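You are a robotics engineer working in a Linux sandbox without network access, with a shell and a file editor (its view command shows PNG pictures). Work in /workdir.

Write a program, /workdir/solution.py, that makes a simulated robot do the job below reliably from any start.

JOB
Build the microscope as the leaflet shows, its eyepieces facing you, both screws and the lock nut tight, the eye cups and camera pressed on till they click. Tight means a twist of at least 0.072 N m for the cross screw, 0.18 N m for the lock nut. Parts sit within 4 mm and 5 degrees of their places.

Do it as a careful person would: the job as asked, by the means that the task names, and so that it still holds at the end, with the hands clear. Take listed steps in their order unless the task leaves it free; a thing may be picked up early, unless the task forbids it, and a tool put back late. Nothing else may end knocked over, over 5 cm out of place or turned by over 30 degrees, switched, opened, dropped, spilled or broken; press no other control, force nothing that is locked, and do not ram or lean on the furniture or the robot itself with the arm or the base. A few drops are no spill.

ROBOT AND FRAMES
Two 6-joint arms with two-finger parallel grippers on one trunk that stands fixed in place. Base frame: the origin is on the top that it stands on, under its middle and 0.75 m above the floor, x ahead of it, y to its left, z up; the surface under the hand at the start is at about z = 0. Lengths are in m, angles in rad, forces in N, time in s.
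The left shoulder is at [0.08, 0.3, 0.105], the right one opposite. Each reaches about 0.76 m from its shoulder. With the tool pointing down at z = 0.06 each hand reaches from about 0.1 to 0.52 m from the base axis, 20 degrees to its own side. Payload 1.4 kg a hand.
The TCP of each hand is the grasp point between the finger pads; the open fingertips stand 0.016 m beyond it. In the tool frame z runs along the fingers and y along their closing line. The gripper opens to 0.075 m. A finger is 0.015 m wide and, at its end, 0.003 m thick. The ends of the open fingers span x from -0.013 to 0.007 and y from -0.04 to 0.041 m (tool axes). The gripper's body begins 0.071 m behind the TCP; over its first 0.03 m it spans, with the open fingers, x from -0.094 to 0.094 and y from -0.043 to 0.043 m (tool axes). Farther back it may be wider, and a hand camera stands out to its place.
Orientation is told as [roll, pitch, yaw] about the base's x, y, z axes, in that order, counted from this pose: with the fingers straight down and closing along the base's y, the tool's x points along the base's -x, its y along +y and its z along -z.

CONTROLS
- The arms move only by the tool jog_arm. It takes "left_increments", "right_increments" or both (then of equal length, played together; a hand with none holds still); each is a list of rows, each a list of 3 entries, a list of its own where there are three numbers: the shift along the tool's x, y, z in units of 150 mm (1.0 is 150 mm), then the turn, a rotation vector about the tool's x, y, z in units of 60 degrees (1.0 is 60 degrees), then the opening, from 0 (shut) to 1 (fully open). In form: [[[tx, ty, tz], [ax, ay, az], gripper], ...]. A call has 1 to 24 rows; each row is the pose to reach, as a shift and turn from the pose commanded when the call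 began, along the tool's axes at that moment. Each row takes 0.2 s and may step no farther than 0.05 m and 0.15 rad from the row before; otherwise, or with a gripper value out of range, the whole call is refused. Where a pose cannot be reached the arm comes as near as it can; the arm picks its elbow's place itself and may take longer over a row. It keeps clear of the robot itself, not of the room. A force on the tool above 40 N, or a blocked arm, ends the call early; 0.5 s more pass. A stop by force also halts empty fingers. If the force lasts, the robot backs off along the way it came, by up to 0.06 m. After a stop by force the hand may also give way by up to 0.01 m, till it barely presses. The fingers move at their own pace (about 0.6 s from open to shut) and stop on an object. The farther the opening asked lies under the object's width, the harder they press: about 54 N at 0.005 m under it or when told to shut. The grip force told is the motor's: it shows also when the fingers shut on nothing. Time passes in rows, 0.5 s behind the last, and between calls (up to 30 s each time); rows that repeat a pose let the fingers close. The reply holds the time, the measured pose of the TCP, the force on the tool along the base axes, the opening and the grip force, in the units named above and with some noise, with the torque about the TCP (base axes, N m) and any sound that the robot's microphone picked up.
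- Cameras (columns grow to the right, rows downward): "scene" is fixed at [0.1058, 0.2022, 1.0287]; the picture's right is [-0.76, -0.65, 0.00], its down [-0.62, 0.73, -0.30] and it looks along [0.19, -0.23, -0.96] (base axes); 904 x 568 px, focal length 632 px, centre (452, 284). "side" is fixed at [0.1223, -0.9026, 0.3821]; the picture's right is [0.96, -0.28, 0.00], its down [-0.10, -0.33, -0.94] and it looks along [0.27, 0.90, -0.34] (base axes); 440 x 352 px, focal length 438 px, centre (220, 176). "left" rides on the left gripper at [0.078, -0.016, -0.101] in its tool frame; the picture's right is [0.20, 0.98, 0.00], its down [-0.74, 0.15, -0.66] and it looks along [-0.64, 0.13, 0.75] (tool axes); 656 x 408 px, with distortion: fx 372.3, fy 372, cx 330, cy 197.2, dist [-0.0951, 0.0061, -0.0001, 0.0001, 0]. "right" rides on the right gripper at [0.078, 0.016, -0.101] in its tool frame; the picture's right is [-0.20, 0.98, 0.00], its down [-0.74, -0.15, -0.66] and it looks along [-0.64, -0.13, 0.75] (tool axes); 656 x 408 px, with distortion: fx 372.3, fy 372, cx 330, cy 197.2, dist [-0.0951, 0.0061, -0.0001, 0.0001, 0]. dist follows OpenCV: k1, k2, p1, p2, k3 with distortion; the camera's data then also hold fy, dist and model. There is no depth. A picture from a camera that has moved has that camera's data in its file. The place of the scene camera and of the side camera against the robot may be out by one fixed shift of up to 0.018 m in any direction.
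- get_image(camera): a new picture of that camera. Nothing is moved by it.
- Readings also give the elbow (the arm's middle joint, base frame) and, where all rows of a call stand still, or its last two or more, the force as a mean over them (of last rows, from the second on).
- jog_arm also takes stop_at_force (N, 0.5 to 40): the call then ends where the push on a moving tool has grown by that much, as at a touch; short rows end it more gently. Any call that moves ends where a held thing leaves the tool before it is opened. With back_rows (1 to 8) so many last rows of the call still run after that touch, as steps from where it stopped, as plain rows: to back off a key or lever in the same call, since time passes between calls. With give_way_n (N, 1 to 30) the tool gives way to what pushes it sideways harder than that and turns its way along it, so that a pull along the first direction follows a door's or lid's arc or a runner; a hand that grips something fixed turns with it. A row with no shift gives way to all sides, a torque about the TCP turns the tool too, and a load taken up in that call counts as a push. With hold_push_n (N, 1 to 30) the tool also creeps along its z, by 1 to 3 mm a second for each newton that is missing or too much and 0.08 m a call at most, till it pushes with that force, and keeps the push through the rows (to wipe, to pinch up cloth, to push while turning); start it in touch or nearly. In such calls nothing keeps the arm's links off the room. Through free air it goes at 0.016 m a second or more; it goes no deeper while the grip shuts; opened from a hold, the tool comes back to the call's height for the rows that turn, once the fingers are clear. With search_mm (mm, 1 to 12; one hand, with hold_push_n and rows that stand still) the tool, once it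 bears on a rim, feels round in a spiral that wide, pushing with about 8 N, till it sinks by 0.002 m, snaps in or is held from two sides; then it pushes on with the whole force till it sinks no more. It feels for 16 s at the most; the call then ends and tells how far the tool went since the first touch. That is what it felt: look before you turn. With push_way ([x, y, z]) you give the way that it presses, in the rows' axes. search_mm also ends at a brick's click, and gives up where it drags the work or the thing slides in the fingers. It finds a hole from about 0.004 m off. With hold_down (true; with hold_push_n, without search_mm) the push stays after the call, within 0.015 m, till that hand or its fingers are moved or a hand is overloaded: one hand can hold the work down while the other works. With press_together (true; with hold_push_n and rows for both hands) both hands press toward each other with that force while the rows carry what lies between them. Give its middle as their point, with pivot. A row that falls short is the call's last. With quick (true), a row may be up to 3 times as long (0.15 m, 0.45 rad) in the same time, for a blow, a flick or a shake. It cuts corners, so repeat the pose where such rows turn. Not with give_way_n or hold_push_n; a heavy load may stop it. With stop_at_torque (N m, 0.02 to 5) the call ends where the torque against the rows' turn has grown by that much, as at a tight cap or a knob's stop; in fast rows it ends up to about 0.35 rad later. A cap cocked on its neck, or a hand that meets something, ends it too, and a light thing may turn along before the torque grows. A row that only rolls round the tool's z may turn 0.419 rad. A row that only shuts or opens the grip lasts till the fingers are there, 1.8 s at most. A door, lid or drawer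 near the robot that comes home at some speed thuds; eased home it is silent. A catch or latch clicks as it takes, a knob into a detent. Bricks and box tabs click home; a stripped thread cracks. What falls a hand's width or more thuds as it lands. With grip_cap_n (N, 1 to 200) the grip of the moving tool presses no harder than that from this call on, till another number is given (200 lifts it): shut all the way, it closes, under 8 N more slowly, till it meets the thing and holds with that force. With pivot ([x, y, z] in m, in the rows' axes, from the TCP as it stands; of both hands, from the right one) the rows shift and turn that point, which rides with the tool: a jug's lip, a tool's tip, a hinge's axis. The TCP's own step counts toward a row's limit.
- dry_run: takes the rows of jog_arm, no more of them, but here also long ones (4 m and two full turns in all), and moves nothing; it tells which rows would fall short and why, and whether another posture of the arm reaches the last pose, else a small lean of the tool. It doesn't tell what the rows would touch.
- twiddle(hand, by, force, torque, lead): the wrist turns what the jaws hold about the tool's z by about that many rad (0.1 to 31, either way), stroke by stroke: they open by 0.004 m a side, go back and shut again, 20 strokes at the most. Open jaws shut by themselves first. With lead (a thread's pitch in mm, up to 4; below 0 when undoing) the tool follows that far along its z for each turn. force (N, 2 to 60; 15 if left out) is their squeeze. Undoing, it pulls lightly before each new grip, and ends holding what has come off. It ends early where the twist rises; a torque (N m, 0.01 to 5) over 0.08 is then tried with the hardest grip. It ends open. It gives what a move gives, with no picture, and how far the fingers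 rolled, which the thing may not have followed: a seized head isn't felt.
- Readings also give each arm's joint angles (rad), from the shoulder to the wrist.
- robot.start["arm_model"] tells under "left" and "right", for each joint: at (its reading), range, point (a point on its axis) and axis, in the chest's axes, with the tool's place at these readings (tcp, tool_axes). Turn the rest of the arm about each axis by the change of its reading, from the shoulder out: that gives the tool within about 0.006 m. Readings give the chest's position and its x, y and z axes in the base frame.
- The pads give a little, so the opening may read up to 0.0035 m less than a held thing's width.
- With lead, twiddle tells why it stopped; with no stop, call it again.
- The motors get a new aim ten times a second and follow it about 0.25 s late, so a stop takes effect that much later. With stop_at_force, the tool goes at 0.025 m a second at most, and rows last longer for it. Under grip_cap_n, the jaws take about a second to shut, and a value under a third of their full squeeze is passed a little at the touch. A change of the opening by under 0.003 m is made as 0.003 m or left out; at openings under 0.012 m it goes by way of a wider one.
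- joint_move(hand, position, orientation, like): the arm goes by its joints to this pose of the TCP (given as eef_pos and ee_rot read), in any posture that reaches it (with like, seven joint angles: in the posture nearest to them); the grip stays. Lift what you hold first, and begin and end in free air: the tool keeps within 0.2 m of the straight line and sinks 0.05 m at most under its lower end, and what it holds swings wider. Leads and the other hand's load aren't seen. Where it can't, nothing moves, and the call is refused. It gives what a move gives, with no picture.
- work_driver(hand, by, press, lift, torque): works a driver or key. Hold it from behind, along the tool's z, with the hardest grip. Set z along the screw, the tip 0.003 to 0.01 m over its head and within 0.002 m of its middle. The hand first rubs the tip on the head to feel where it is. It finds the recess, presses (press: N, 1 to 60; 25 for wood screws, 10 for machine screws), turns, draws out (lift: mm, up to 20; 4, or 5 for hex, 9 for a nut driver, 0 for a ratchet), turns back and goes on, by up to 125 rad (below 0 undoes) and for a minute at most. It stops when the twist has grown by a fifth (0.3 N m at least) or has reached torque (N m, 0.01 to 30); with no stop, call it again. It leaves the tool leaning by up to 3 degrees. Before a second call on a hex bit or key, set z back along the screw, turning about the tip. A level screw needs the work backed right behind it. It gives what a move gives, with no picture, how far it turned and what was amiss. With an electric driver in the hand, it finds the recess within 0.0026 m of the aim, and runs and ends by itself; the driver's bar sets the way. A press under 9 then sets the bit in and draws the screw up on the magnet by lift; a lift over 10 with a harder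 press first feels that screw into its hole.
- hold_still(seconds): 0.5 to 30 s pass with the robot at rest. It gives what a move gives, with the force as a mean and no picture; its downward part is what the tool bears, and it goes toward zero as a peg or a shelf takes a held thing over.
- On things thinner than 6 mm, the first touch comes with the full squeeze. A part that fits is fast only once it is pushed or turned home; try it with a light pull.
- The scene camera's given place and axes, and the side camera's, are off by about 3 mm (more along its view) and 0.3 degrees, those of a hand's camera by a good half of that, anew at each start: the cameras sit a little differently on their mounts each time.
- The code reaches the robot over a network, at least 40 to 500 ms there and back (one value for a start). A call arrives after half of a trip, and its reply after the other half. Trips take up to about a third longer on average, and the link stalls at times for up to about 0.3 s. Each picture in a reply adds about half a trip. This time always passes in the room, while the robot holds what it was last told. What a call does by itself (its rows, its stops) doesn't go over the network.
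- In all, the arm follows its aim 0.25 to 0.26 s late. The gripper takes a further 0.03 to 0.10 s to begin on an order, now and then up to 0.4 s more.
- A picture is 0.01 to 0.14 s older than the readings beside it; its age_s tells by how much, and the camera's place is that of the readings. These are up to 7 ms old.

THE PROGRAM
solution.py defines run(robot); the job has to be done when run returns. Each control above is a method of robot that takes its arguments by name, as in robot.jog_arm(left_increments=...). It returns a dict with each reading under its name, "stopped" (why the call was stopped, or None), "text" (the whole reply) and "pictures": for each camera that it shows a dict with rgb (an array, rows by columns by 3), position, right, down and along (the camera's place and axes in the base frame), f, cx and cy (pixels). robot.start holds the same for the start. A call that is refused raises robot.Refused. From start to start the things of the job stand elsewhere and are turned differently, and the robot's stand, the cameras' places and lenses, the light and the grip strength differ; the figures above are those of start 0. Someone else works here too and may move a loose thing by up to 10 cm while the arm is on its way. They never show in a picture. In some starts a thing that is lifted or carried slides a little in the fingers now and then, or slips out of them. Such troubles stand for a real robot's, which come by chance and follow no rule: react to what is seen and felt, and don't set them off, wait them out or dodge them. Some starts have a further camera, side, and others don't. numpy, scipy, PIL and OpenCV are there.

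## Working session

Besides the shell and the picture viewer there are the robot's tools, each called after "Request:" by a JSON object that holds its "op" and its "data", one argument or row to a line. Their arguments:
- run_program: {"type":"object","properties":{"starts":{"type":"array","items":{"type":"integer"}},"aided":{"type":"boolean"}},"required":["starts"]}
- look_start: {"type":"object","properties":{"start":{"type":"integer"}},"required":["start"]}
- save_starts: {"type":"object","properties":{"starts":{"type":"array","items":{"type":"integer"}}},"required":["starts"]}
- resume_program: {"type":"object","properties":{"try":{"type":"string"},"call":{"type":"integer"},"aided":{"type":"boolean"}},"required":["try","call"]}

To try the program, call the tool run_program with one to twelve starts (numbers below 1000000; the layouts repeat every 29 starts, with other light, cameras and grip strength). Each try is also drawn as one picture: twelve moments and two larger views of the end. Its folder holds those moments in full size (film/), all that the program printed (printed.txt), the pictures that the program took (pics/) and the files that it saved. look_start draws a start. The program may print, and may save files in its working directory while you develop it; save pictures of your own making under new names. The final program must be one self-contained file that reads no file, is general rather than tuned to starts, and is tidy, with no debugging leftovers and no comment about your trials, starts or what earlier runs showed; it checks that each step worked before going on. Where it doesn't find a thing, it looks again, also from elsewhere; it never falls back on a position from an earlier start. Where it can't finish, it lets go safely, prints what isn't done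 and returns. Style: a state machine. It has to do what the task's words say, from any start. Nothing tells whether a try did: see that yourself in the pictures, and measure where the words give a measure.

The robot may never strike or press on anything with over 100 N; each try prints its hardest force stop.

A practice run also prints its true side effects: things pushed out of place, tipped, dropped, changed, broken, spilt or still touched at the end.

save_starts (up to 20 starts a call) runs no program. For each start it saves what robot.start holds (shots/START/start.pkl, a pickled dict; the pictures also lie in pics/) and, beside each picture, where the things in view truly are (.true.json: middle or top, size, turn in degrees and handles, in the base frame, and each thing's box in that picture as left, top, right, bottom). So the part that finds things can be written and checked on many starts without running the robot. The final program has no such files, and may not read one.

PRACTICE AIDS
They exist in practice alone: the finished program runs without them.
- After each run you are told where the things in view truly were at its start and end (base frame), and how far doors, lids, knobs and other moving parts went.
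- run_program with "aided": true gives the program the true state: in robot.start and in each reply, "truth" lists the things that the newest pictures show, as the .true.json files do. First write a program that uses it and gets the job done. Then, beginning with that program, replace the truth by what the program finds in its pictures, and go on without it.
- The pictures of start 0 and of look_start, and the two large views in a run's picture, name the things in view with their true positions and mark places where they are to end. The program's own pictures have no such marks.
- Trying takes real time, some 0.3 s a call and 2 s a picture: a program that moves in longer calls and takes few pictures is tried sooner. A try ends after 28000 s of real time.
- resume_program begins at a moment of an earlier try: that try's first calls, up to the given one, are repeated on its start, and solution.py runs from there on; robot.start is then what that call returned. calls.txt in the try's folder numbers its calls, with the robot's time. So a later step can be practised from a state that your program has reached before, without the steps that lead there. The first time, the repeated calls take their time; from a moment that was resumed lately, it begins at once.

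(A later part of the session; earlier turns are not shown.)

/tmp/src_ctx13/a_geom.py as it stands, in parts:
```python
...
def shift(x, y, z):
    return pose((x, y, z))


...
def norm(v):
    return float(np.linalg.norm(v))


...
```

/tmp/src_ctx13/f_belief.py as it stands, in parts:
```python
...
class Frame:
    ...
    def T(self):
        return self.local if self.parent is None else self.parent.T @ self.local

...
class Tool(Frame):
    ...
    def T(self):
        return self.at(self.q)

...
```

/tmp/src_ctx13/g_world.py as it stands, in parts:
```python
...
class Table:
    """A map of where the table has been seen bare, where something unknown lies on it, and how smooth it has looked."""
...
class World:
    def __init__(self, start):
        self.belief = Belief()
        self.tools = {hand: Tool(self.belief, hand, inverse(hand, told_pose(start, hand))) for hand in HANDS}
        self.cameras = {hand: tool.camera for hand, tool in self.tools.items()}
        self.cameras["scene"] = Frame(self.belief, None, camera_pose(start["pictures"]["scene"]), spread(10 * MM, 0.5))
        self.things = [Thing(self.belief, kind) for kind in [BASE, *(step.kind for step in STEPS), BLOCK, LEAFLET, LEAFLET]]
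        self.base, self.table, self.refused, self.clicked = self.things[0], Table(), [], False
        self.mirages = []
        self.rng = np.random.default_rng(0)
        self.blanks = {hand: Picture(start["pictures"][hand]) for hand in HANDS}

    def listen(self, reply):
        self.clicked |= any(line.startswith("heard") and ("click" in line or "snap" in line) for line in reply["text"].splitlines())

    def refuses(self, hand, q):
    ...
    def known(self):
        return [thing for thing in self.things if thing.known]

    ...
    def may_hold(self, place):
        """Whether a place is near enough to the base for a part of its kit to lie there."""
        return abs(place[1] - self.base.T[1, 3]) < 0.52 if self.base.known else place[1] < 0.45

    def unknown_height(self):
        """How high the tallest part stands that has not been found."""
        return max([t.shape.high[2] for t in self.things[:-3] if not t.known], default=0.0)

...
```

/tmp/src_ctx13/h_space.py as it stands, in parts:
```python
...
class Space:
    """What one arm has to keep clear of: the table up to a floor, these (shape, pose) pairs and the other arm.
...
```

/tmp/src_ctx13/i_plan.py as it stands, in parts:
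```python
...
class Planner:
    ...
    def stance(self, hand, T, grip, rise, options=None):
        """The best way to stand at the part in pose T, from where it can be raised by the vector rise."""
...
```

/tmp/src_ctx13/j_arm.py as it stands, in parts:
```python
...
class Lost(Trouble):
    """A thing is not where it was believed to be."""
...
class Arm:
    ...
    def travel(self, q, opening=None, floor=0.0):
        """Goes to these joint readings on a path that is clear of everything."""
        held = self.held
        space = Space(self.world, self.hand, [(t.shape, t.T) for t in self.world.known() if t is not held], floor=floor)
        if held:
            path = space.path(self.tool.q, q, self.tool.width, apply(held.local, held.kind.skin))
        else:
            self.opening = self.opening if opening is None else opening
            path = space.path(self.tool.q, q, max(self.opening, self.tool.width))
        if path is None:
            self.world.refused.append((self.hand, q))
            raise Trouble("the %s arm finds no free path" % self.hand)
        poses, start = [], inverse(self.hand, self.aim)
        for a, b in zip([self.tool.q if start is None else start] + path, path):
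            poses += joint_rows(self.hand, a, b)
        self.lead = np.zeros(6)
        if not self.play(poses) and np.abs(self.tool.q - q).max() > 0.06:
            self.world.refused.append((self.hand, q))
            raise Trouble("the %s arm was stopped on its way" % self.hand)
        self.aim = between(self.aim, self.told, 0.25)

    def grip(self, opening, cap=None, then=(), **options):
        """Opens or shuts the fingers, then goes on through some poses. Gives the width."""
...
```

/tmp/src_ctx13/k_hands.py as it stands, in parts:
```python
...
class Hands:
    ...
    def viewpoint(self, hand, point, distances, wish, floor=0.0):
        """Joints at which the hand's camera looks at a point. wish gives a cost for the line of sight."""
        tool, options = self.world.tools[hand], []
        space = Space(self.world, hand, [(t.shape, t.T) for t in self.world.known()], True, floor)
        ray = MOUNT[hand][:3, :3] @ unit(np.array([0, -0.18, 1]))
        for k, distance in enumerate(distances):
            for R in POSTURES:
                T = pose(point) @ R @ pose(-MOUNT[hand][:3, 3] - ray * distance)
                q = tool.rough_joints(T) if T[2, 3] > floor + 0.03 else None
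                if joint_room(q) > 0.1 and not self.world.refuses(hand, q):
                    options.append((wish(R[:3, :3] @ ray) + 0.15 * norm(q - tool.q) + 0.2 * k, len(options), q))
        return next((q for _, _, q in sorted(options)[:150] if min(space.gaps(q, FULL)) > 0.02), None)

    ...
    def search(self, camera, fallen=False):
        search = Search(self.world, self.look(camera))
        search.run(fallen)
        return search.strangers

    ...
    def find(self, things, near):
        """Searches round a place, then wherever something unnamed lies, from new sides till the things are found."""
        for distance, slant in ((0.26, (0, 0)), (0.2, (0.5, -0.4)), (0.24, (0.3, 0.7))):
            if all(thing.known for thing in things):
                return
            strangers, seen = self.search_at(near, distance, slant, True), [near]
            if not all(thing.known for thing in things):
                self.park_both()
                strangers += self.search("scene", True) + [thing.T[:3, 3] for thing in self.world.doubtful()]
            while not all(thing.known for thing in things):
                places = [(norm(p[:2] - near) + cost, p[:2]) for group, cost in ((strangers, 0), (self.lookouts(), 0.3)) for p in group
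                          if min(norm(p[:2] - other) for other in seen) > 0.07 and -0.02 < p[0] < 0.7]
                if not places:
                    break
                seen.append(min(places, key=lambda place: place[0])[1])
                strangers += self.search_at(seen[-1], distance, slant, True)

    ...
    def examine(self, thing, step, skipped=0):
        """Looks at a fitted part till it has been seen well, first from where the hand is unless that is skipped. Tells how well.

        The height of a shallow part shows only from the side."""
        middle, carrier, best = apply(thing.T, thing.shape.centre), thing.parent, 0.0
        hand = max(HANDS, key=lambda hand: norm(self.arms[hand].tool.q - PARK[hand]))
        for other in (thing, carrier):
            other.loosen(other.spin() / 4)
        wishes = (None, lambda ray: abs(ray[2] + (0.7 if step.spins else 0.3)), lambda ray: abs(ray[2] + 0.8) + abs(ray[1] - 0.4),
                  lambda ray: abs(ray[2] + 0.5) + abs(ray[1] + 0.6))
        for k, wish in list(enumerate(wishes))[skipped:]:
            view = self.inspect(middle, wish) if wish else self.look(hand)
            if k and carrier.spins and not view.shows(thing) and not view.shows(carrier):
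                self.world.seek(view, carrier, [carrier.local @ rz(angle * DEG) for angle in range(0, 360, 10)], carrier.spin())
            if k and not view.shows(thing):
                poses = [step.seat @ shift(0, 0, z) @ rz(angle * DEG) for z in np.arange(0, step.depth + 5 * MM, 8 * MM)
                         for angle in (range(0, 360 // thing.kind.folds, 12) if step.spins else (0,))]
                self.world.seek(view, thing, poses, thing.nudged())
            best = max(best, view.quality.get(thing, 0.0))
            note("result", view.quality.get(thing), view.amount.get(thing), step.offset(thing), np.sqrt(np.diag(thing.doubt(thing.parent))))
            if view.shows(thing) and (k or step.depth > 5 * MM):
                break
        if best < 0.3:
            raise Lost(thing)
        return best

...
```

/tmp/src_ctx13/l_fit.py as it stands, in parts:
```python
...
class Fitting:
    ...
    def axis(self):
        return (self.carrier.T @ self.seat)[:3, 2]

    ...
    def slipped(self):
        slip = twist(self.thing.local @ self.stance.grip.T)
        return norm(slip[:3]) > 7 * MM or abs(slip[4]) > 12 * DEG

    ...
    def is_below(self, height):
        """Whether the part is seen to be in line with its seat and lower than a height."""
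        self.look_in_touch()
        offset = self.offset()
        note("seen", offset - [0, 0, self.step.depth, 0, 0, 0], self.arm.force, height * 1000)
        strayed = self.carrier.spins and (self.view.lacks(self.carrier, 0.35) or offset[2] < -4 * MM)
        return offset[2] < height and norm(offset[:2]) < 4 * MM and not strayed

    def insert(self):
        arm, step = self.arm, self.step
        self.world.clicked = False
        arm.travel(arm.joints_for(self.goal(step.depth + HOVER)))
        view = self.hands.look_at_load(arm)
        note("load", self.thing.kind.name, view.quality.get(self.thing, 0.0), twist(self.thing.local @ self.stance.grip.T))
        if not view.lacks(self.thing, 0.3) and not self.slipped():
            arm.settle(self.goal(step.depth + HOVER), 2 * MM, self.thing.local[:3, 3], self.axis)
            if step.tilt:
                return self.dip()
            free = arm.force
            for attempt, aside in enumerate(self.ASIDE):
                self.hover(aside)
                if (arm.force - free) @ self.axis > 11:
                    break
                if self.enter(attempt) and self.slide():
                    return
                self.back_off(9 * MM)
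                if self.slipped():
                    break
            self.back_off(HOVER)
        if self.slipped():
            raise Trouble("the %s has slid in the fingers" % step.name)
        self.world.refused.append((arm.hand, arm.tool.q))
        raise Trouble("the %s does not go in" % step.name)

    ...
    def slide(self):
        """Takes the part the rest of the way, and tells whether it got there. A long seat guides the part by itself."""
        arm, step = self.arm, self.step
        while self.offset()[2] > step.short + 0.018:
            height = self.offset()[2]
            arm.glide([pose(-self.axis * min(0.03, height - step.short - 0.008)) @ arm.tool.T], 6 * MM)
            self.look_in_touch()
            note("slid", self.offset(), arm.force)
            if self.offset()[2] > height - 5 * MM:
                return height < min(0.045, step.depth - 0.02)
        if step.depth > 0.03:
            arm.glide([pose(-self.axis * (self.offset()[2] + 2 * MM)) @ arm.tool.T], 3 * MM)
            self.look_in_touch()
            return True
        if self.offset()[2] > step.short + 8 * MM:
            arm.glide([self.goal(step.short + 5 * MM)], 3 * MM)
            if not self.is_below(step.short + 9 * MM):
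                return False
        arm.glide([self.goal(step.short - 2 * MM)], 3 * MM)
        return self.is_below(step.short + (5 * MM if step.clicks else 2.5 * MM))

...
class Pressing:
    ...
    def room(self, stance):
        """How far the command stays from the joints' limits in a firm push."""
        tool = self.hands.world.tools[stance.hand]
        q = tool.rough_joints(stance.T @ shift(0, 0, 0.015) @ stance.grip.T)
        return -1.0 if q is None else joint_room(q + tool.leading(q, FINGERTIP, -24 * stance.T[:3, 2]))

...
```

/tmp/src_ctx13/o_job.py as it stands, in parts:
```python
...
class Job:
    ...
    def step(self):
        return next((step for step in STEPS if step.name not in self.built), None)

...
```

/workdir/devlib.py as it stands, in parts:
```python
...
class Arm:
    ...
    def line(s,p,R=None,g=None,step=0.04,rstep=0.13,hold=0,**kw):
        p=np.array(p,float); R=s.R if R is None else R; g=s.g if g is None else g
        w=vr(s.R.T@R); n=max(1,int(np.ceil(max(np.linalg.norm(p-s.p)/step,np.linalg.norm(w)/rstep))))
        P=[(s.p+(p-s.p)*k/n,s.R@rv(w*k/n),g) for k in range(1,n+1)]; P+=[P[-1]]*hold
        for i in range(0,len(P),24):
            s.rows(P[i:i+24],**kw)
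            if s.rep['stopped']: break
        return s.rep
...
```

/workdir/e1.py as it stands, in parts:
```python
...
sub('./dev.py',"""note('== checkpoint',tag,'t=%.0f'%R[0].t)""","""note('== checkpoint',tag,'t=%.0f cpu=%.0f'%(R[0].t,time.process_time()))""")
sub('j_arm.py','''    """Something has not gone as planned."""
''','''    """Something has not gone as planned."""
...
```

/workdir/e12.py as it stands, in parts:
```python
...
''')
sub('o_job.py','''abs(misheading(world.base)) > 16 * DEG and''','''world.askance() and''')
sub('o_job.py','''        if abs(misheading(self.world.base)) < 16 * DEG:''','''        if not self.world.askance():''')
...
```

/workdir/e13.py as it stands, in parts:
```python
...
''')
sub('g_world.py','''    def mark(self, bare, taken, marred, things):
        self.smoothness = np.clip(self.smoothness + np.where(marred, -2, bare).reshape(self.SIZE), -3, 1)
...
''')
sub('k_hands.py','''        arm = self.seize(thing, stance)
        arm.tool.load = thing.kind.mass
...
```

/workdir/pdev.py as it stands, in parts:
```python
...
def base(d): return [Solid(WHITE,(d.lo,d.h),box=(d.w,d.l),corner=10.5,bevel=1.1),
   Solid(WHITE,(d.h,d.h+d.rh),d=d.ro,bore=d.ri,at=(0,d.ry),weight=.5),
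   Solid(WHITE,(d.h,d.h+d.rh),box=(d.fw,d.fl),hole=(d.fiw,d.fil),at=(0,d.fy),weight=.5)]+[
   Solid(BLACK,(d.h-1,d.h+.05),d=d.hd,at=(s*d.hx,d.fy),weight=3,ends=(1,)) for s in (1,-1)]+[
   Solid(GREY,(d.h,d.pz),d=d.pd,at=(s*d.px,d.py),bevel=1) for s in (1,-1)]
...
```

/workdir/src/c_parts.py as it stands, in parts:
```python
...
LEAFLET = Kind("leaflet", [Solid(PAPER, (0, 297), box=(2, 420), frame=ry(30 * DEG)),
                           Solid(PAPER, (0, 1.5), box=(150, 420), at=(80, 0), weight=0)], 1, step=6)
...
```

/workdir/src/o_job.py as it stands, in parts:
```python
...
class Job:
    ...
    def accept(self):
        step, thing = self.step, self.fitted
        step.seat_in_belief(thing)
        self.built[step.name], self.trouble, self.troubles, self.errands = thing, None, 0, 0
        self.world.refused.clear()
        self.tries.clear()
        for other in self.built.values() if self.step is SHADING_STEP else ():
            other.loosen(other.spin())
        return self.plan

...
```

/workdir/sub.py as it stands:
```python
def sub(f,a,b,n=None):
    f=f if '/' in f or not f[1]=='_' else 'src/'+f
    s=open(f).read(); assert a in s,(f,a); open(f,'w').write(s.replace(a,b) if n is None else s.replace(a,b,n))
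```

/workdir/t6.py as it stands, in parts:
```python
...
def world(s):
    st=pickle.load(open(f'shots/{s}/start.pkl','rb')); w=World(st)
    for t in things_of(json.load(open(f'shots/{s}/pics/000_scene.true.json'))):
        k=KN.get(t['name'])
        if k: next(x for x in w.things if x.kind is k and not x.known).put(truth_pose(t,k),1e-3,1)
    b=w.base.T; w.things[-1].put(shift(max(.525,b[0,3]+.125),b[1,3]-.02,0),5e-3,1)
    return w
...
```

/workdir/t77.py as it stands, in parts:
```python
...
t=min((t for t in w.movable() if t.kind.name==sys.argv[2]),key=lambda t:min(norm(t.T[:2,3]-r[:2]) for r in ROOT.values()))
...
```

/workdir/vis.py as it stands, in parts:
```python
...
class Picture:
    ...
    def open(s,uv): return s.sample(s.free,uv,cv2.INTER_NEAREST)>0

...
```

View /workdir/v/a.png

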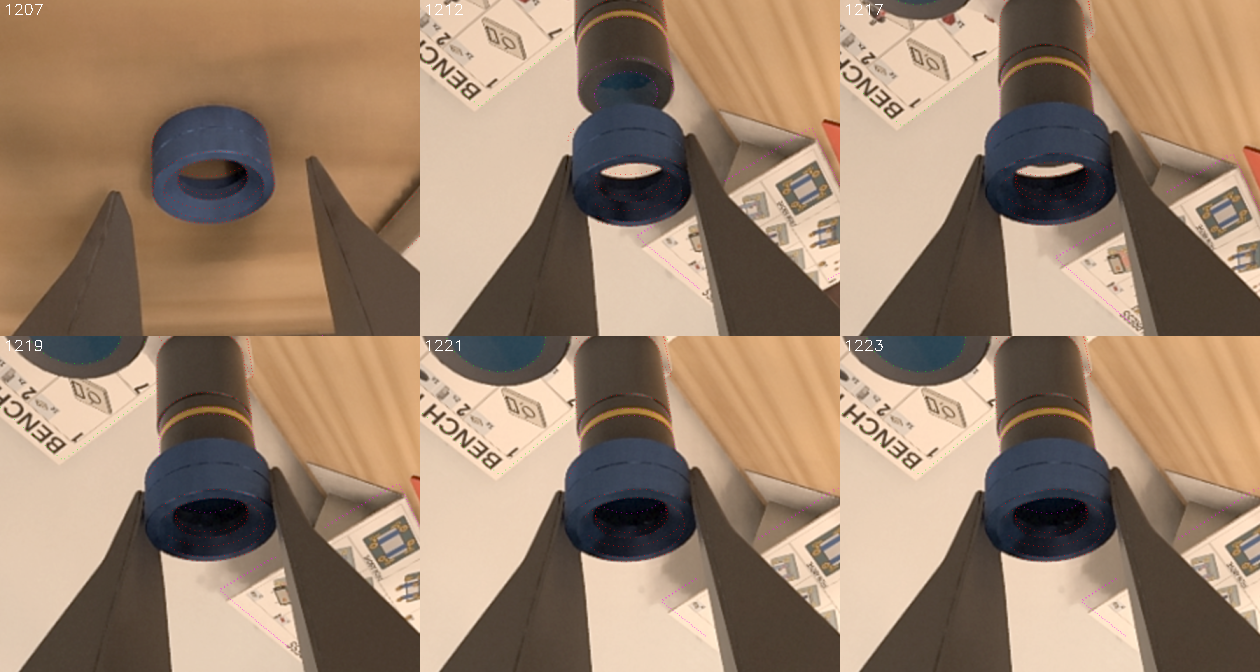

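```bash
cd /workdir && cat > t79.py <<'EOF'
# per step: best quality of the first examine after fitting
import re,glob,sys,collections
S=collections.defaultdict(list); C=[]
for f in sorted(sum((glob.glob(f'runs/{int(r):03d}_start*/log.txt') for r in sys.argv[1].split(',')),[])):
    tag=f[6:8]+'_'+f.split('start')[1].split('/')[0]; q=None; info=[]
    for l in open(f):
        p=l.split()
        if len(p)<2: continue
        if p[1]=='errand': info=[]
        if p[1]=='grip' and 'cup' in l: info.append('w%.1f'%(float(p[4])*1e3))
        if 'left the tool' in l: info.append('LEFT')
        if 'thud' in l: info.append('THUD')
        if p[1]=='load' and 'cup' in l: info.append(' '.join(p[4:]).replace(' ',',')[:22])
        if p[1]=='seen' and info: info.append(p[4].split('|')[0]+'/'+p[5])
        m=re.search(r'checkpoint (.*) next=(\w+)',l)
        if m and m[2]=='check': q=[]; name=m[1]; continue
        if q is not None and p[1]=='result' and p[2]!='None': q.append(float(p[2]))
        if m and q is not None:
            if q: S[name.replace('left ','').replace('right ','')].append((round(max(q),2),tag))
            if 'cup' in name and info: C.append(f'{tag} {" ".join(info)} q{max(q or [0]):.2f}'); info=[]
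            q=None
for k,v in S.items(): v.sort(); print(k,len(v),'median',v[len(v)//2][0],' '.join('%s(%s)'%x for x in v[:7]))
if '-c' in sys.argv: print('\n'.join(C))
EOF
python3 t79.py 65,66 -c
```

```text
stage disc 19 median 0.83 0.73(65_29) 0.76(66_51) 0.76(66_51) 0.79(65_14) 0.79(65_48) 0.8(66_29) 0.82(65_12)
clip 31 median 0.83 0.59(66_15) 0.73(65_12) 0.77(66_24) 0.78(65_10) 0.78(65_48) 0.78(65_51) 0.78(66_14)
column 14 median 0.9 0.82(65_45) 0.84(65_10) 0.85(65_48) 0.89(66_15) 0.89(66_34) 0.9(65_12) 0.9(65_29)
screw 32 median 0.88 0.69(66_14) 0.74(66_15) 0.75(65_12) 0.76(65_45) 0.76(65_48) 0.76(66_34) 0.79(65_10)
long spacer 13 median 0.95 0.73(66_19) 0.74(66_29) 0.76(65_48) 0.78(65_45) 0.81(66_45) 0.94(65_10) 0.95(66_24)
ring lamp 14 median 0.78 0.66(65_10) 0.75(66_24) 0.76(65_29) 0.77(65_10) 0.77(65_12) 0.77(66_19) 0.78(65_48)
short spacer 13 median 0.78 0.63(66_19) 0.71(65_45) 0.74(66_45) 0.76(65_29) 0.78(65_10) 0.78(66_24) 0.78(66_51)
focus arm 13 median 0.63 0.56(66_19) 0.56(66_34) 0.58(65_12) 0.59(65_48) 0.6(66_45) 0.62(65_45) 0.63(66_24)
lock nut 13 median 0.84 0.57(65_12) 0.78(65_29) 0.8(66_14) 0.81(66_34) 0.83(65_45) 0.84(65_10) 0.84(65_48)
zoom barrel 13 median 0.78 0.7(66_29) 0.73(66_34) 0.74(66_19) 0.75(65_10) 0.76(65_29) 0.77(66_51) 0.78(65_45)
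binocular head 13 median 0.68 0.64(66_14) 0.64(66_34) 0.64(66_45) 0.67(65_10) 0.67(65_12) 0.67(65_29) 0.68(65_48)
eyepiece 28 median 0.8 0.71(66_15) 0.74(65_12) 0.75(65_12) 0.75(66_19) 0.75(66_24) 0.75(66_34) 0.75(66_51)
eye cup 66 median 0.76 0.26(65_45) 0.3(66_45) 0.31(66_45) 0.34(66_45) 0.34(66_45) 0.37(66_45) 0.38(66_45)
camera tube 11 median 0.69 0.58(66_19) 0.61(65_10) 0.68(65_12) 0.68(66_24) 0.69(66_14) 0.69(66_34) 0.73(66_15)
camera 32 median 0.71 0.5(66_19) 0.5(66_24) 0.53(66_51) 0.54(66_19) 0.59(65_10) 0.59(66_24) 0.63(65_10)
65_10 LEFT w30.4 0.6184,[-0.4,-0.3,-0.7 -6.1/-0.4 -5.6/-1.8 q0.80
65_10 LEFT w30.4 0.596,[1.1,0.2,0.2|-0. -5.5/-0.3 -5.7/-0.7 q0.78
65_12 w31.2 0.564,[-0.1,-0.1,-0.4| -6.9/0.3 -6.5/0.4 q0.74
65_12 LEFT w31.3 0.7838,[-0.5,-0.2,-0.5 -5.7/-0.1 -5.6/-1.5 q0.86
65_45 w30.4 0.7027,[-0.7,0.3,-0.7| -6.0/-0.1 -5.7/-2.3 q0.86
65_48 w29.5 0.631,[-0.5,-0.3,-1.0| -6.7/0.6 -8.8/0.3 q0.81
65_48 LEFT w30.5 0.6743,[-0.2,-0.4,0.0| -5.7/-0.1 -6.0/-1.5 q0.87
66_14 LEFT w30.0 0.5852,[-0.4,0.1,0.6|- -4.5/-0.9 -5.0/-2.0 q0.91
66_14 LEFT w30.5 0.6817,[0.2,0.2,-0.3|- -5.8/-0.1 -8.2/-2.0 q0.88
66_15 w30.2 0.4394,[-0.1,-0.0,-0.2 -7.5/0.1 -10.5/0.1 q0.82
66_15 w30.5 0.5293,[0.5,-0.0,-1.1| -4.7/-0.6 -6.4/-1.1 q0.85
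66_19 LEFT w29.5 0.6673,[0.7,-0.2,-0.1| -3.6/0.3 -8.1/0.1 q0.81
66_19 LEFT w31.2 0.6927,[-0.6,-0.3,-0.7 -5.3/-0.1 -6.0/-1.5 q0.81
66_24 w29.9 0.6372,[-0.2,0.2,0.2|- -3.7/-2.2 -5.6/-2.2 q0.89
66_24 w29.8 0.6332,[-0.4,-0.2,0.2| -1.5/0.5 -0.8/0.1 -3.7/-0.1 -6.0/-0.1 q0.79
66_29 w30.5 0.5905,[-0.1,0.1,-0.1| 0.2/-4.4 -4.3/-2.2 -5.1/-2.6 q0.84
66_29 w29.7 0.5823,[-0.1,0.2,-1.9| -4.4/-0.3 -7.0/1.0 q0.74
66_34 w29.9 0.4303,[0.7,-0.0,-0.7| -5.9/0.4 -6.3/-0.3 q0.72
66_34 w31.3 0.8011,[-0.0,-0.1,-0.8 -6.0/-0.6 -6.8/-1.1 q0.78
66_45 LEFT w29.6 0.6688,[-2.2,-0.4,3.3| -4.4/-3.0 -4.3/-4.3 THUD q0.34
66_45 LEFT w31.2 0.7646,[0.3,-0.0,0.2|- -1.8/-1.4 -6.2/-0.3 -6.4/-1.1 q0.92
66_51 LEFT w29.8 0.5317,[-0.2,0.2,-0.1| -0.5/-2.5 0.4/-4.6 -4.6/-2.4 -5.3/-2.9 q0.89
66_51 w30.1 0.6596,[0.4,-0.1,0.7|0 -5.6/-0.3 -5.7/-0.1 q0.77
```

```bash
cd /workdir && for f in runs/05[5-9]_start*/log.txt runs/06*_start*/log.txt; do n=$(tail -1 $f | cut -d' ' -f1); ev=$(awk '/left the tool|thud/{l=$0; n=$1; getline; if($2!="grip" || l ~ /thud/) printf "%s:%s>%s | ", n, (l ~ /thud/ ? "thud":"left"), substr($0,length($1)+2,38)}' $f); [ -n "$ev" ] && echo "$(echo $f | cut -c7-17) ($n) $ev" | cut -c1-260; done; echo; for f in runs/05[5-9]_start*/log.txt runs/06*_start*/log.txt; do tail -1 $f | cut -d' ' -f1; done | awk '$1+0>200{s+=$1;n++} END{print n, s}'
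```

```text
55_start2/l (1710) 298:left>  stroke -0.3191 0 39.5 [1.8 0 1.8] [0 | 355:left>  stroke -0.3191 0 42.6 [0 1.7 1.3] [0 | 369:left>  stroke -0.3191 0 41.4 [-0.6 2.3 2] [ | 385:left>  stroke -0.3191 0 41.9 [0.5 1.5 2.3]  | 399:left>  stroke -0.3191 0 41.6 [-1.3 3 
55_start23/ (413) 56:left>base turned 0.0186 [-0.7 -0.7 0.4] [0. | 70:left>base turned 0.0033 [-1.3 -1.1 -0.6] [0 | 86:left>base turned 0.0036 [1.3 -0.1 1.3] [0.1 | 101:left>base turned 0.0033 [1.3 0.1 1.1] [0.19 | 115:left>base turned 0.0033 [-0.2 0.4 -0.3] [
55_start3/l (922) 234:left>TROUBLE the screw is not in its place | 282:left>TROUBLE the screw is not in its place | 512:thud>  look barre:228/0.02 head:35/0.92 | 
55_start4/l (1286) 282:left>  stroke -0.28 0 40.4 [2.9 0.4 2.3] [0 | 291:left>  stroke -0.28 0 40.8 [-0.6 1.9 2.7] [ | 304:left>  stroke -0.28 0 37.8 [-1.4 1.5 2.4] [ | 320:left>  stroke -0.28 0 38.6 [-0.6 1.3 2.4] [ | 335:left>  stroke -0.28 0 37.7 [-1.7 2.7 
55_start7/l (245) 84:left>base turned 0.0116 [-3.9 -1.4 0.8] [0. | 99:left>base turned 0.0126 [3.2 -1.2 3.6] [0.0 | 114:left>base turned 0.0105 [3.3 -2.5 2.2] [0 0 | 129:left>base turned 0.0116 [-0.3 -0.7 0.4] [0. | 145:left>base turned 0.0129 [2.5 -0.8 2.5] [
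57_start1/l (1458) 573:left>  stroke 0.776 0 [-2.1 -0.5 1.2] [-0.0 | 574:left>  look base:143/0.74 clip:104/0.88 lam | 
57_start2/l (1771) 742:left>TROUBLE the focus arm is not in its pl | 
57_start23/ (2513) 966:left>TROUBLE the focus arm is not in its pl | 1452:thud>== checkpoint right eyepiece next=chec | 2380:thud>  look base:121/0.84 block:150/0.67 cu | 
57_start4/l (2162) 482:left>  stroke 0 0 [0.4 -2.2 1.9] [-0.01 0.1 | 483:left>  look base:165/0.68 arm:125/0.77 colu | 1050:thud>== checkpoint left eyepiece next=check | 
65_start10/ (1875) 226:left>TROUBLE the screw is not in its place | 
65_start29/ (3005) 1035:left>  firm False 0 [1 -1 0.2] [-0.03 -0.05 | 1828:left>  stroke 0 0 [-0.7 2.6 2.3] [0.06 0.06 | 1829:left>  look base:192/0.76 barre:144/0.90 di | 2172:left>  stroke 0 0 [0.3 2.5 3] [0.04 0 -0.01 | 2173:left>  look base:191/0.75 barre:
65_start45/ (1323) 1215:thud>  look base:154/0.67 head:141/0.19 lam | 1320:thud>   ! heard: thud | 
65_start48/ (1429) 794:left>TROUBLE the ring lamp is not in its pl | 
66_start15/ (1424) 681:left>  stroke 0.248 0 [0.9 -0.6 1] [0.08 -0 | 682:left>  look base:97/0.91 eyepi:108/0.78 col | 
66_start19/ (1407) 412:left>  firm False 0 [-1.1 -0.8 0.7] [-0.03  | 738:left>  firm False 0 [0.3 1.3 0.1] [0.01 -0. | 
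66_start24/ (1634) 430:left>  firm False 0 [-1.6 1.2 0.6] [0.01 -0 | 
66_start45/ (1789) 1223:thud>== checkpoint left eye cup next=check  | 

33 38579
```

```bash
cd /workdir && cat src/i_plan.py
```

```text
from h_space import *
# ---------------------------------------------------------------------------------------------
# Choosing grips, and places on the table to change them.

STANDOFFS = (40 * MM, 55 * MM, 70 * MM)
BODY_GAP, JOINT_GAP = 4 * MM, 0.07
EASY_PLACE = np.array([0.35, -0.3, 0])
LOW_POINTS = np.array([(x * MM, y * MM, z * MM, 1) for x, z in ((7, 16), (-6, 16), (-94, -59), (90, -100)) for y in (3, -3)]).T


class Stance:
    """A hand at a part: the part's pose, the grip, the way and length by which the open hand comes and goes, and its poses."""

    def __init__(self, hand, T, grip, way, standoff, opening, poses, cost):
        self.hand, self.T, self.grip, self.way, self.standoff, self.opening, self.poses = hand, T, grip, way, standoff, opening, poses
        self.cost = cost + grip.cost + 0.15 * (hand == "left")

    def against(self, thing):
        """The same stance, taken as a grip on this thing in its present pose."""
        stance = copy.copy(self)
        stance.grip, stance.T = self.grip.shifted(inv(thing.T) @ self.T @ self.grip.T), thing.T
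        return stance


def cheapest(options):
    return sorted(filter(None, options), key=lambda option: option.cost)


def is_sound(kind, grip):
    """Whether nothing but the pads meets the part."""
    balls = moved(grip.T, hand_balls("right", grip.width + 2.5 * MM))
    d = kind.shape.distance(balls[:, :3]) - balls[:, 3] * (balls[:, 3] > 5 * MM)
    return d.min() > 0 and d[2 * len(FINGER):].min() > BODY_GAP


@functools.lru_cache(None)
def sound_grips(kind):
    return [grip for grip in kind.grips if is_sound(kind, grip)]


@functools.lru_cache(None)
def table_grips(kind):
    """The sound grips in which the hand keeps off the table that the part rests on."""
    def keeps_off(T, width):
        balls = moved(T, hand_balls("right", width + 7 * MM))
        heights = balls[:, 2] - balls[:, 3]
        return heights.min() > kind.gap and heights[2 * len(FINGER):].min() > BODY_GAP + 0.5 * MM
    return [grip for grip in sound_grips(kind) if any(keeps_off(kind.rests[0] @ turn @ grip.T, grip.width) for turn in kind.turns)]


@functools.lru_cache(None)
def tip_grips(kind):
    """Finely graded grips that hold a part near its top or its edge, with the very ends of the fingers."""
    grips = []
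    for grip in sound_grips(kind):
        pad, axis = apply(grip.T, grip.spot + (0, grip.width / 2, 0)), grip.axis if kind.folds else np.eye(4)
        along = np.cross(grip.T[:3, 1], UP) * 12 * MM
        rises = [0.0] + [z for z in (3 * MM, 6 * MM) if kind.shape.distance((pad + UP * (z + 3 * MM))[None])[0] < 1 * MM][-1:]
        if axis is None:
            moves = [pose(along * s) for s in (0, 1, -1) if not s or kind.shape.distance((pad + 1.3 * s * along)[None])[0] < 1 * MM]
        else:
            moves = [axis @ rz(angle * DEG) @ inv(axis) for angle in (-10, 0, 10)]
        for rise, move, lean, depth in itertools.product(rises, moves, (-3, 0, 3) if grip.lean < 30 else (-2, 0, 2), (13 * MM, 15.5 * MM)):
            spot = np.array([grip.spot[0], 0, max(depth, grip.spot[2])])
            grips.append(grip.shifted(shift(0, 0, rise) @ move @ grip.T @ pose(grip.spot) @ ry(lean * DEG) @ pose(-spot),
                                      spot=spot, cost=grip.cost + 100 * (depth - 13 * MM)))
    return grips


class Planner:
    """Plans the handling of one thing. The things in ignored count as taken away, the bodies in added as standing there too."""

    BODY_GAP, ARRIVAL_GAP, LENIENCE = BODY_GAP, 7 * MM, 0.0

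    def __init__(self, world, thing, ignored=(), added=()):
        self.world, self.thing, self.kind = world, thing, thing.kind
        self.others = [(t.shape, t.T) for t in world.known() if t is not thing and t not in ignored] + list(added)
        self.spaces = {hand: Space(world, hand, self.others, True, 0.0, self.LENIENCE) for hand in HANDS}
        self.grips = sound_grips(self.kind)

    def strain(self, hand, T):
        """What a tool pose costs the joints; infinite where they don't reach it."""
        q = self.world.tools[hand].rough_joints(T)
        room = joint_room(q)
        if room < JOINT_GAP or self.world.refuses(hand, q):
            return math.inf
        return 0.03 / room + 0.1 * abs(q[4]) + 0.05 * abs(q[5]) + 0.2 * max(1.1 - q[2], 0)

    def near(self, hand, T):
        return norm(apply(T, self.kind.shape.centre) - ROOT[hand]) < 0.76 + self.kind.shape.radius

    def crowding(self, hand, poses, opening, margin=-math.inf):
        """What the nearness of things costs along these tool poses; infinite where the hand meets one."""
        space, worst = self.spaces[hand], 0.0
        for T in poses:
            q = space.tool.rough_joints(T)
            if joint_room(q) < JOINT_GAP - 0.03:
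                return math.inf
            finger, body, _ = space.gaps(q, opening, T=T)
            if finger < max(self.kind.gap, margin) or body < max(self.BODY_GAP, margin):
                return math.inf
            worst = max(worst, 0.3 * MM / (finger - self.kind.gap + 0.8 * MM) + 3 * MM / body)
        return worst

    def allows(self, stance, poses):
        """Whether the open hand of a stance reaches these tool poses and has room there."""
        return all(self.strain(stance.hand, T) < math.inf for T in poses) and self.crowding(stance.hand, poses, stance.opening) < math.inf

    def reaches(self, hand, T, grip, rise):
        """The part's like poses in which a hand reaches a grip over the table, with the strain; the easiest first."""
        poses = T @ np.array(self.kind.turns)
        tips = (poses @ grip.T)[:, 2] @ (LOW_POINTS + np.outer((0, grip.width / 2, 0, 0), np.sign(LOW_POINTS[1])))
        found = []
        for P in poses[tips.min(1) > self.kind.gap - 0.5 * MM]:
            strain = self.strain(hand, P @ grip.T)
            if strain < math.inf:
                found.append((strain + self.strain(hand, pose(rise) @ P @ grip.T), P))
        return sorted((option for option in found if option[0] < math.inf), key=lambda option: option[0])

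    def stance(self, hand, T, grip, rise, options=None):
        """The best way to stand at the part in pose T, from where it can be raised by the vector rise."""
        for strain, P in options or self.reaches(hand, T, grip, rise):
            tool = P @ grip.T
            lifted = [pose(rise * s) @ tool for s in np.linspace(0, 1, int(norm(rise) / 0.02) + 2)]
            cost = self.crowding(hand, lifted, grip.width)
            for gape in (16 * MM, 7 * MM) if cost < math.inf else ():
                opening = min(grip.width + gape, 75 * MM)
                for way in (-tool[:3, 2], unit(UP - tool[:3, 2]), UP):
                    standoff, poses, coming = self.approach(hand, P, tool, way, opening)
                    if coming < math.inf:
                        return Stance(hand, P, grip, way, standoff, opening, lifted + poses, strain / 2 + max(cost, coming) + 2 * MM / gape)
        return None

    def approach(self, hand, P, tool, way, opening):
        """The length, poses and cost of a straight way from the part to where the open hand has room to arrive."""
        def gap(X):
            balls = moved(inv(P) @ X, hand_balls(hand, opening))
            return (self.kind.shape.distance(balls[:, :3]) - balls[:, 3]).min()

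        for standoff in STANDOFFS:
            poses = [pose(way * standoff * s) @ tool for s in (0, 0.3, 0.6, 1)]
            if gap(poses[-1]) > 11 * MM:
                cost = self.crowding(hand, poses, opening) if all(gap(X) > 1.5 * MM for X in poses[:-1]) else math.inf
                if cost == math.inf or self.crowding(hand, poses[-1:], opening, self.ARRIVAL_GAP) < math.inf:
                    return standoff, poses, cost
        return 0.0, [], math.inf

    def picks(self, hand, T, grips, most, rise=UP * HOVER):
        """Up to so many stances from which the part in pose T can be lifted, the best first."""
        found = []
        reached = [(grip, self.reaches(hand, T, grip, rise)) for grip in grips if self.near(hand, T)]
        for grip, options in sorted((r for r in reached if r[1]), key=lambda r: r[0].cost + r[1][0][0] / 2):
            found += filter(None, [self.stance(hand, T, grip, rise, options)])
            if len(found) == most:
                break
        return cheapest(found)

    def all_picks(self):
        return cheapest(s for hand in HANDS for s in self.picks(hand, self.thing.T, self.grips, 8, self.thing.rise))

    def in_place(self):
        """The stances at a part that is only to be turned or pressed where it sits."""
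        return cheapest(s for hand in HANDS for s in self.picks(hand, self.thing.T, self.grips, 16, UP * MM))

    def blindness(self, stance, step):
        """How unsure the hand's camera leaves the end of a part that hangs over its seat."""
        T = stance.T @ shift(0, 0, step.depth - step.short + 4 * MM)
        tool, picture = T @ stance.grip.T, self.world.blank(stance.hand, stance.grip.width)
        back = inv(tool @ MOUNT[stance.hand])
        bodies = [(self.kind.shape, T)] + [(t.shape, t.T) for t in self.world.built()]
        seen, firmness = [(shape, back @ X) for shape, X in bodies], np.zeros((2, 6, 6))
        for k, (shape, X) in enumerate(seen):
            if picture.may_show(apply(X, shape.centre), shape.radius):
                edges = Edges(picture, seen, k)
                J = edges.jacobian(picture, X) @ adjoint(inv(bodies[k][1]) @ T)
                firmness[min(k, 1)] += (J.T * edges.weight * edges.plain) @ J * 0.2
        A = adjoint(inv(T) @ tool)
        priors = [A @ spread(metres, degrees) @ A.T for metres, degrees in ((1 * MM, 2), (2 * MM, 0.5))]
        doubt = sum(np.linalg.inv(np.linalg.inv(P) + H) for P, H in zip(priors, firmness))
        return math.sqrt(doubt[0, 0] + doubt[1, 1])

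    def fittings(self, hand, seat, step, grips):
        """The stances at which the part can be brought home to its seat, the best first."""
        rise = seat[:3, 2] * (step.depth - step.short + HOVER)
        found = list(filter(None, [self.stance(hand, seat @ shift(0, 0, step.short), grip, rise) for grip in grips if self.near(hand, seat)]))
        for stance in found:
            stance.blind = self.blindness(stance, step)
            sight = unit((stance.grip.T @ MOUNT[hand])[:3, 3] - UP * step.depth)
            stance.cost += stance.blind / MM + 3 * max(0.4 - sight[2], 0)
        return cheapest(found)

    def spots(self, near):
        """Free places on the table, the nearest to a point and the roomiest first."""
        size = min(self.kind.shape.high[:2] - self.kind.shape.centre[:2])
        points = self.world.table.clear_points(size + 0.015)
        away = np.min([np.linalg.norm(points[:, :2] - root[:2], axis=1) for root in ROOT.values()], 0)
        points = points[(away > 0.17) & (away < 0.57)]
        balls = np.c_[points[:, :2], np.full(len(points), 0.08), np.zeros(len(points))]
        room = np.full(len(points), 0.09)
        for shape, T in self.others + ROBOT:
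            for z in (0.004, 0.03):
                balls[:, 2] = z
                room = np.minimum(room, shape.distance(apply(inv(T), balls[:, :3])) + (0.0 if shape.high[2] > 0.03 else 0.01))
        order = np.argsort(np.linalg.norm(points[:, :2] - near[:2], axis=1) - 3 * room)
        spots = []
        for p in points[order[room[order] > size + 0.02]]:
            if all(norm(p - other) > 0.035 for other in spots):
                spots.append(p)
        return spots

    def rests(self, spot):
        """The poses in which the part can stand on a spot with room round it."""
        count = 12 // (self.kind.folds or (1 if self.kind.rests[0][2, 2] < 0.9 else 12))
        centre = self.kind.shape.centre * (1, 1, 0)
        poses = [pose(spot) @ rz(k * math.pi / 6) @ self.kind.rests[0] @ pose(-centre) for k in range(count)]
        skin = np.c_[self.kind.skin, np.zeros(len(self.kind.skin))]
        return [T for T in poses if self.spaces["right"].distances(moved(shift(0, 0, 0.02) @ T, skin)).min() > 0.012
                and min(shape.distance(apply(inv(X) @ T, self.kind.skin)).min() for shape, X in self.others) > 0.012]

    def transfer(self, picks, spots, grips=None):
        """An errand that sets the part down on a spot from where it can be taken in its turn, in one of each hand's given grips."""
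        future = Planner(self.world, self.thing, added=self.world.coming(self.kind))
        grips = grips or dict.fromkeys(HANDS, self.grips)
        for spot in spots[:120] if picks else ():
            found = []
            for T in future.rests(spot):
                later = next((stance for hand in HANDS for stance in future.picks(hand, T, grips[hand], 1)), None)
                puts = ((pick, self.stance(pick.hand, T, pick.grip, UP * HOVER)) for pick in picks if later)
                pick, put = next((pair for pair in puts if pair[1]), (None, None))
                if put:
                    found.append(Errand(self.thing, pick, put, False, later.cost))
            if found:
                return cheapest(found)[0]
        return None


class TightPlanner(Planner):
    """Plans for a thing that no ordinary grip gets at, with little room to spare."""

    BODY_GAP, ARRIVAL_GAP, LENIENCE = 1.5 * MM, 2 * MM, 5.5 * MM

    def all_picks(self):
        T, rise = self.thing.T, self.thing.rise
        options = [(self.crowding(hand, [P @ grip.T], grip.width + 7 * MM) + grip.cost + strain / 4, hand, grip, (strain, P))
                   for hand in HANDS if self.near(hand, T) for grip in tip_grips(self.kind) for strain, P in self.reaches(hand, T, grip, rise)]
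        stances = (self.stance(hand, T, grip, rise, [option]) for cost, hand, grip, option in sorted(options, key=lambda option: option[0])
                   if cost < math.inf and is_sound(self.kind, grip))
        return cheapest(itertools.islice(filter(None, stances), 12))


class Errand:
    """A thing to pick up, and the stance in which it is fitted or else set down."""

    def __init__(self, thing, pick, goal, fits, cost=0.0):
        self.thing, self.pick, self.goal, self.fits, self.cost = thing, pick, goal, fits, pick.cost + goal.cost + cost


class Fetching:
    """Chooses the next errand for a step: the fitting itself, a change of grip, or clearing something away."""

    def __init__(self, world, step, carrier):
        self.world, self.step, self.seat = world, step, carrier.T @ step.seat
        self.loose = world.movable()
        self.planners = [Planner(world, thing) for thing in self.loose if thing.kind is step.kind]

    def fittings(self, planner):
        return cheapest(s for hand in HANDS for s in planner.fittings(hand, self.seat, self.step, table_grips(planner.kind)))

    def direct(self, planner, fittings):
        goals = {(s.hand, s.grip): s for s in fittings}
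        return cheapest(Errand(planner.thing, pick, goals[hand, pick.grip], True) for hand in HANDS
                        for pick in planner.picks(hand, planner.thing.T, [s.grip for s in fittings if s.hand == hand], 6, planner.thing.rise))

    def regrip(self, planner, onward):
        spots = planner.spots((planner.thing.T[:3, 3] + self.world.base.T[:3, 3]) / 2)
        return cheapest([planner.transfer(planner.all_picks, spots, {hand: [s.grip for s in onward if s.hand == hand] for hand in HANDS})])

    def errand(self, choosy):
        """A choosy search changes the grip where that gives a clearly better fitting."""
        fittings = [self.fittings(planner) for planner in self.planners]
        if not any(fittings):
            return clearing(self.world, self.fittings(Planner(self.world, self.planners[0].thing, self.loose)))
        for slack in (0.6, math.inf) if choosy else (math.inf,):
            for way in (self.direct, self.regrip):
                found = cheapest(errand for planner, options in zip(self.planners, fittings) if options
                                 for errand in way(planner, [s for s in options if s.cost < options[0].cost + slack]))
                if found:
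                    return found[0]
        return next(filter(None, (rescue(self.world, planner.thing) for planner in self.planners)), None)


def stays_in_reach(world, thing):
    """Whether a hand will still get at a thing when the microscope has been built up to it."""
    planner = Planner(world, thing, world.movable(), world.coming(thing.kind))
    return any(planner.picks(hand, thing.T, planner.grips, 1) for hand in HANDS)


def rescue(world, thing):
    """An errand that brings a thing from an awkward place to an easier one, or that makes room for doing so.

    The best place is one where the right hand can take it from straight above."""
    upright = {"right": [grip for grip in sound_grips(thing.kind) if (thing.kind.rests[0] @ grip.T)[2, 2] < -0.98], "left": []}
    for method in (Planner, TightPlanner):
        planner = method(world, thing)
        spots = [p for p in planner.spots((thing.T[:3, 3] + EASY_PLACE) / 2) if norm(p - thing.T[:3, 3]) > 0.05]
        errand = (planner.transfer(planner.all_picks, spots, upright) or planner.transfer(planner.all_picks, spots)
                  or clearing(world, method(world, thing, world.movable()).all_picks, [thing]))
        if errand:
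            return errand
    return None


def turning_stance(world, thing, angle):
    """A stance from which a part can be turned in its seat: at the part itself, or at an eye cup on it."""
    riders = [t for t in world.built() if t.parent is thing]
    later = Planner(world, thing, riders)
    for handle in [t for t in riders if t.kind is CUP] + [thing]:
        for stance in Planner(world, handle).in_place():
            stance = stance.against(thing)
            poses = [thing.T @ rz(angle * s) @ inv(thing.T) @ X for s in (0.5, 1.1) for X in stance.poses[-4::3]]
            if (handle is thing or abs(stance.grip.T[0, 1]) > 0.8) and later.allows(stance, poses):
                return stance
    return None


def clearing(world, stances, kept=(), depth=2):
    """An errand that takes a part out of the way of one of these stances."""
    options = []
    for stance in stances:
        tool = world.tools[stance.hand]
        balls = np.vstack([tool.balls(tool.rough_joints(T), stance.opening) for T in stance.poses])
        things = [t for t in world.movable() if t not in kept and touches(t, balls, BODY_GAP)]
        if things:
            options.append((len(things) + 0.5 * stance.cost, things, balls))
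    for _, things, balls in sorted(options, key=lambda option: option[0])[:4]:
        errand = removal(world, things, balls, kept, depth)
        if errand:
            return errand
    return None


def touches(thing, balls, gap):
    return (thing.shape.distance(apply(inv(thing.T), balls[:, :3])) - balls[:, 3]).min() < gap


def removal(world, things, balls, kept=(), depth=2):
    """An errand that moves one of these things to where it is clear of the balls, or that makes room for doing so."""
    for thing in things:
        planner, size = Planner(world, thing), thing.shape.radius + 0.02
        low = np.vstack([balls[balls[:, 2] - balls[:, 3] < thing.shape.high[2] + 0.02][::5], (*world.base.T[:3, 3], 0.15)])
        spots = [p for p in planner.spots(thing.T[:3, 3]) if (np.linalg.norm(low[:, :2] - p[:2], axis=1) - low[:, 3]).min() > size]
        errand = planner.transfer(planner.all_picks, spots)
        if errand:
            return errand
    for thing in things if depth else ():
        errand = clearing(world, Planner(world, thing, world.movable()).all_picks, [*kept, thing], depth - 1)
        if errand:
            return errand
    return None
```

```bash
cd /workdir && python3 - <<'EOF'
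from sub import sub
sub('g_world.py','''self.base, self.table, self.refused, self.clicked = self.things[0], Table(), [], False
        self.mirages = []''','''self.base, self.table, self.refused, self.mirages = self.things[0], Table(), [], []
        self.clicked = self.thudded = False''')
sub('g_world.py','''        self.clicked |= any(line.startswith("heard") and ("click" in line or "snap" in line) for line in reply["text"].splitlines())
''','''        heard = " ".join(line for line in reply["text"].splitlines() if line.startswith("heard"))
        self.clicked |= "click" in heard or "snap" in heard
        self.thudded |= "thud" in heard
''')
sub('g_world.py','''    def unknown_height(self):''','''    def obstacles(self, without=None):
        """The shapes and poses of the known things. Where the next kit's leaflet has not been made out, it is given room."""
        bodies = [(thing.shape, thing.T) for thing in self.known() if thing is not without]
        if self.base.known and not any(thing.known and not self.may_hold(thing.T[:3, 3]) for thing in self.things[-2:]):
            bodies.append((LEAFLET.shape, shift(0.52, self.base.T[1, 3] + 0.72, 0)))
        return bodies

    def unknown_height(self):''')
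sub('j_arm.py','''[(t.shape, t.T) for t in self.world.known() if t is not held], floor=floor)''','''self.world.obstacles(held), floor=floor)''')
sub('k_hands.py','''Space(self.world, hand, [(t.shape, t.T) for t in self.world.known()], True, floor)''','''Space(self.world, hand, self.world.obstacles(), True, floor)''')
sub('k_hands.py','''> 0.07 and -0.02 < p[0] < 0.7]''','''> 0.07 and -0.02 < p[0] < 0.7 and self.world.may_hold(p)]''')
sub('k_hands.py','''        if best < 0.3:
            raise Lost(thing)''','''        if best < (0.55 if self.world.thudded else 0.42):
            raise Lost(thing)''')
sub('l_fit.py','''        self.world.clicked = False''','''        self.world.clicked = self.world.thudded = False''')
sub('l_fit.py','''        return norm(slip[:3]) > 7 * MM or''','''        return norm(slip[:3]) > (3 * MM if self.stance.grip.squash else 7 * MM) or''')
sub('l_fit.py','''        return self.is_below(step.short + (5 * MM if step.clicks else 2.5 * MM))''','''        return self.is_below(step.short + (2.5 if not step.clicks else 3.4 if self.axis[2] < 0.9 else 5) * MM)''')
sub('o_job.py','''        self.world.refused.clear()
        self.tries.clear()''','''        self.world.refused.clear()
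        self.world.thudded = False
        self.tries.clear()''')
EOF
echo "World.thudded=False" >> dev.py; sed -n 1,40p src/c_parts.py; cat t77.py | head -30; ./lg.sh 66 170 14 156 166
```

```text
from b_shape import *
# ---------------------------------------------------------------------------------------------
# The kit. Each part stands on its z = 0; its front is toward -y.

UP = np.array([0.0, 0, 1])
DOWN = np.diag([-1.0, 1, -1, 1])
LEANS = (0, 10, 20, 27, 33, 39, 45, 51, 57, 64, 72)
SIDES, ENDS, ROUND = (90, -90), (0, 180), range(0, 360, 30)


class Grip:
    """The tool's pose in a part's frame, and the width between the pads. They shut on a soft part only by squash.

    axis is the frame of the pinched piece, where that is round."""

    def __init__(self, T, width, cost, lean, spot, squash, axis):
        self.T, self.width, self.cost, self.lean, self.spot, self.squash, self.axis = T, width, cost, lean, spot, squash, axis

    def shifted(self, T, **changes):
        grip = copy.copy(self)
        vars(grip).update(changes, T=T)
        return grip


def pinch(point, headings, width, cost=0.0, spots=((-1, 6),), leans=LEANS, frame=np.eye(4), squash=0.0):
    """Grips that close on a point of a part. A heading is the way the fingers lean; they close across it.

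    A spot is the place (x, z) on the pads, in the tool frame, that meets the point."""
    return [Grip(frame @ mm(*point) @ rz(heading * DEG) @ ry(-lean * DEG) @ DOWN @ rz(flip) @ mm(-x, 0, -z),
                 width * MM, cost + 0.01 * z, lean, np.array([x, 0, z]) * MM, squash * MM, frame @ mm(*point) if headings is ROUND else None)
            for heading in headings for lean in leans for flip in (0, math.pi) for x, z in spots]


class Kind:
    """A kind of thing: its shape, how many turns leave it alike (0: all), its mass and its grips.

    gap is how near the fingers may come to other things when they take it."""

    def __init__(self, name, solids, folds, mass=0.0, grips=(), step=1.5, rests=(np.eye(4),), gap=0.8, blur=0.35):
        self.name, self.shape, self.folds, self.mass, self.gap = name, Shape(solids, step, blur), folds, mass, gap * MM
# best tight options with separate gaps: t77.py ckfile kindname
from dev import *
import sys
job=restore(sys.argv[1]); w=job.world
t=min((t for t in w.movable() if t.kind.name==sys.argv[2]),key=lambda t:min(norm(t.T[:2,3]-r[:2]) for r in ROOT.values()))
print(t.T[:3,3].round(3),round(yaw_of(t.T)/DEG))
P=TightPlanner(w,t,w.movable()); out=[]
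for hand in HANDS:
  for grip in tip_grips(t.kind):
    for strain,X in P.reaches(hand,t.T,grip,t.rise):
        T=X@grip.T; sp=P.spaces[hand]; q=sp.tool.rough_joints(T); op=grip.width+7*MM
        f,b,_=sp.gaps(q,op,T=T); fr=sp.tool.frames(q); arm=arm_balls(fr); H=moved(fr[5],PALM[hand][-7:])
        O=(np.linalg.norm(H[:,None,:3]-arm[:8,:3],axis=2)-H[:,3:]-arm[:8,3]+0.01); own=O.min()
        d=sp.distances(moved(T,hand_balls(hand,op)))
        out.append((min(f-t.kind.gap,b-1.5*MM),hand,grip.lean,round(math.degrees(math.atan2(T[1,2],T[0,2]))),round(T[2,0],2),'finger %.1f body %.1f own %.1f zone %.1f palm %.1f'%(f*1e3,b*1e3,own*1e3,sp.from_feet(q,T[:3,3])*1e3,d[-len(PALM[hand]):].min()*1e3),is_sound(t.kind,grip),(O.min(0)*1e3).round()[:5],q.round(1)))
out.sort(key=lambda o:-o[0]); seen=set()
for o in out:
    k=o[1:4]+(o[4]>0,)
    if k not in seen and o[6]: seen.add(k); print('%.1f'%(o[0]*1e3),*o[1:])
    if len(seen)>2: break
156 result 0.913 83.62 [-0.3 -0.0 0.7|0.2 0.8 0.7] [0.4 0.3 0.9|0.9 0.6 0.5]
156 == column next=plan t=265 cpu=45
156 == column next=stage t=265 cpu=45
156 errand staging camera ('camera', 'r c1.4 l0 w40 h-84^ z52', 'r c0.7 l0 w40 h120^ z52', array([ 0.2 , -0.41]))
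162    ! right hand out of reach, approached as far as the arm can: row 2 (row 2: the arm would meet the robot's body; short by 0.003 m and 0.0 rad)
163    ! right hand out of reach, approached as far as the arm can: row 1 (row 1: the arm would meet the robot's body; short by 0.007 m and 0.0 rad)
164 TROUBLE the hand does not come to the camera
164 == column next=plan t=278 cpu=49
164 == column next=stage t=278 cpu=49
164 errand staging camera None
164 == column next=fetch t=278 cpu=54
164 errand column column False r c0.6 l57 w20 h74 z82 r c0.7 l57 w20 h150 z82 [0.115 0.1]
```

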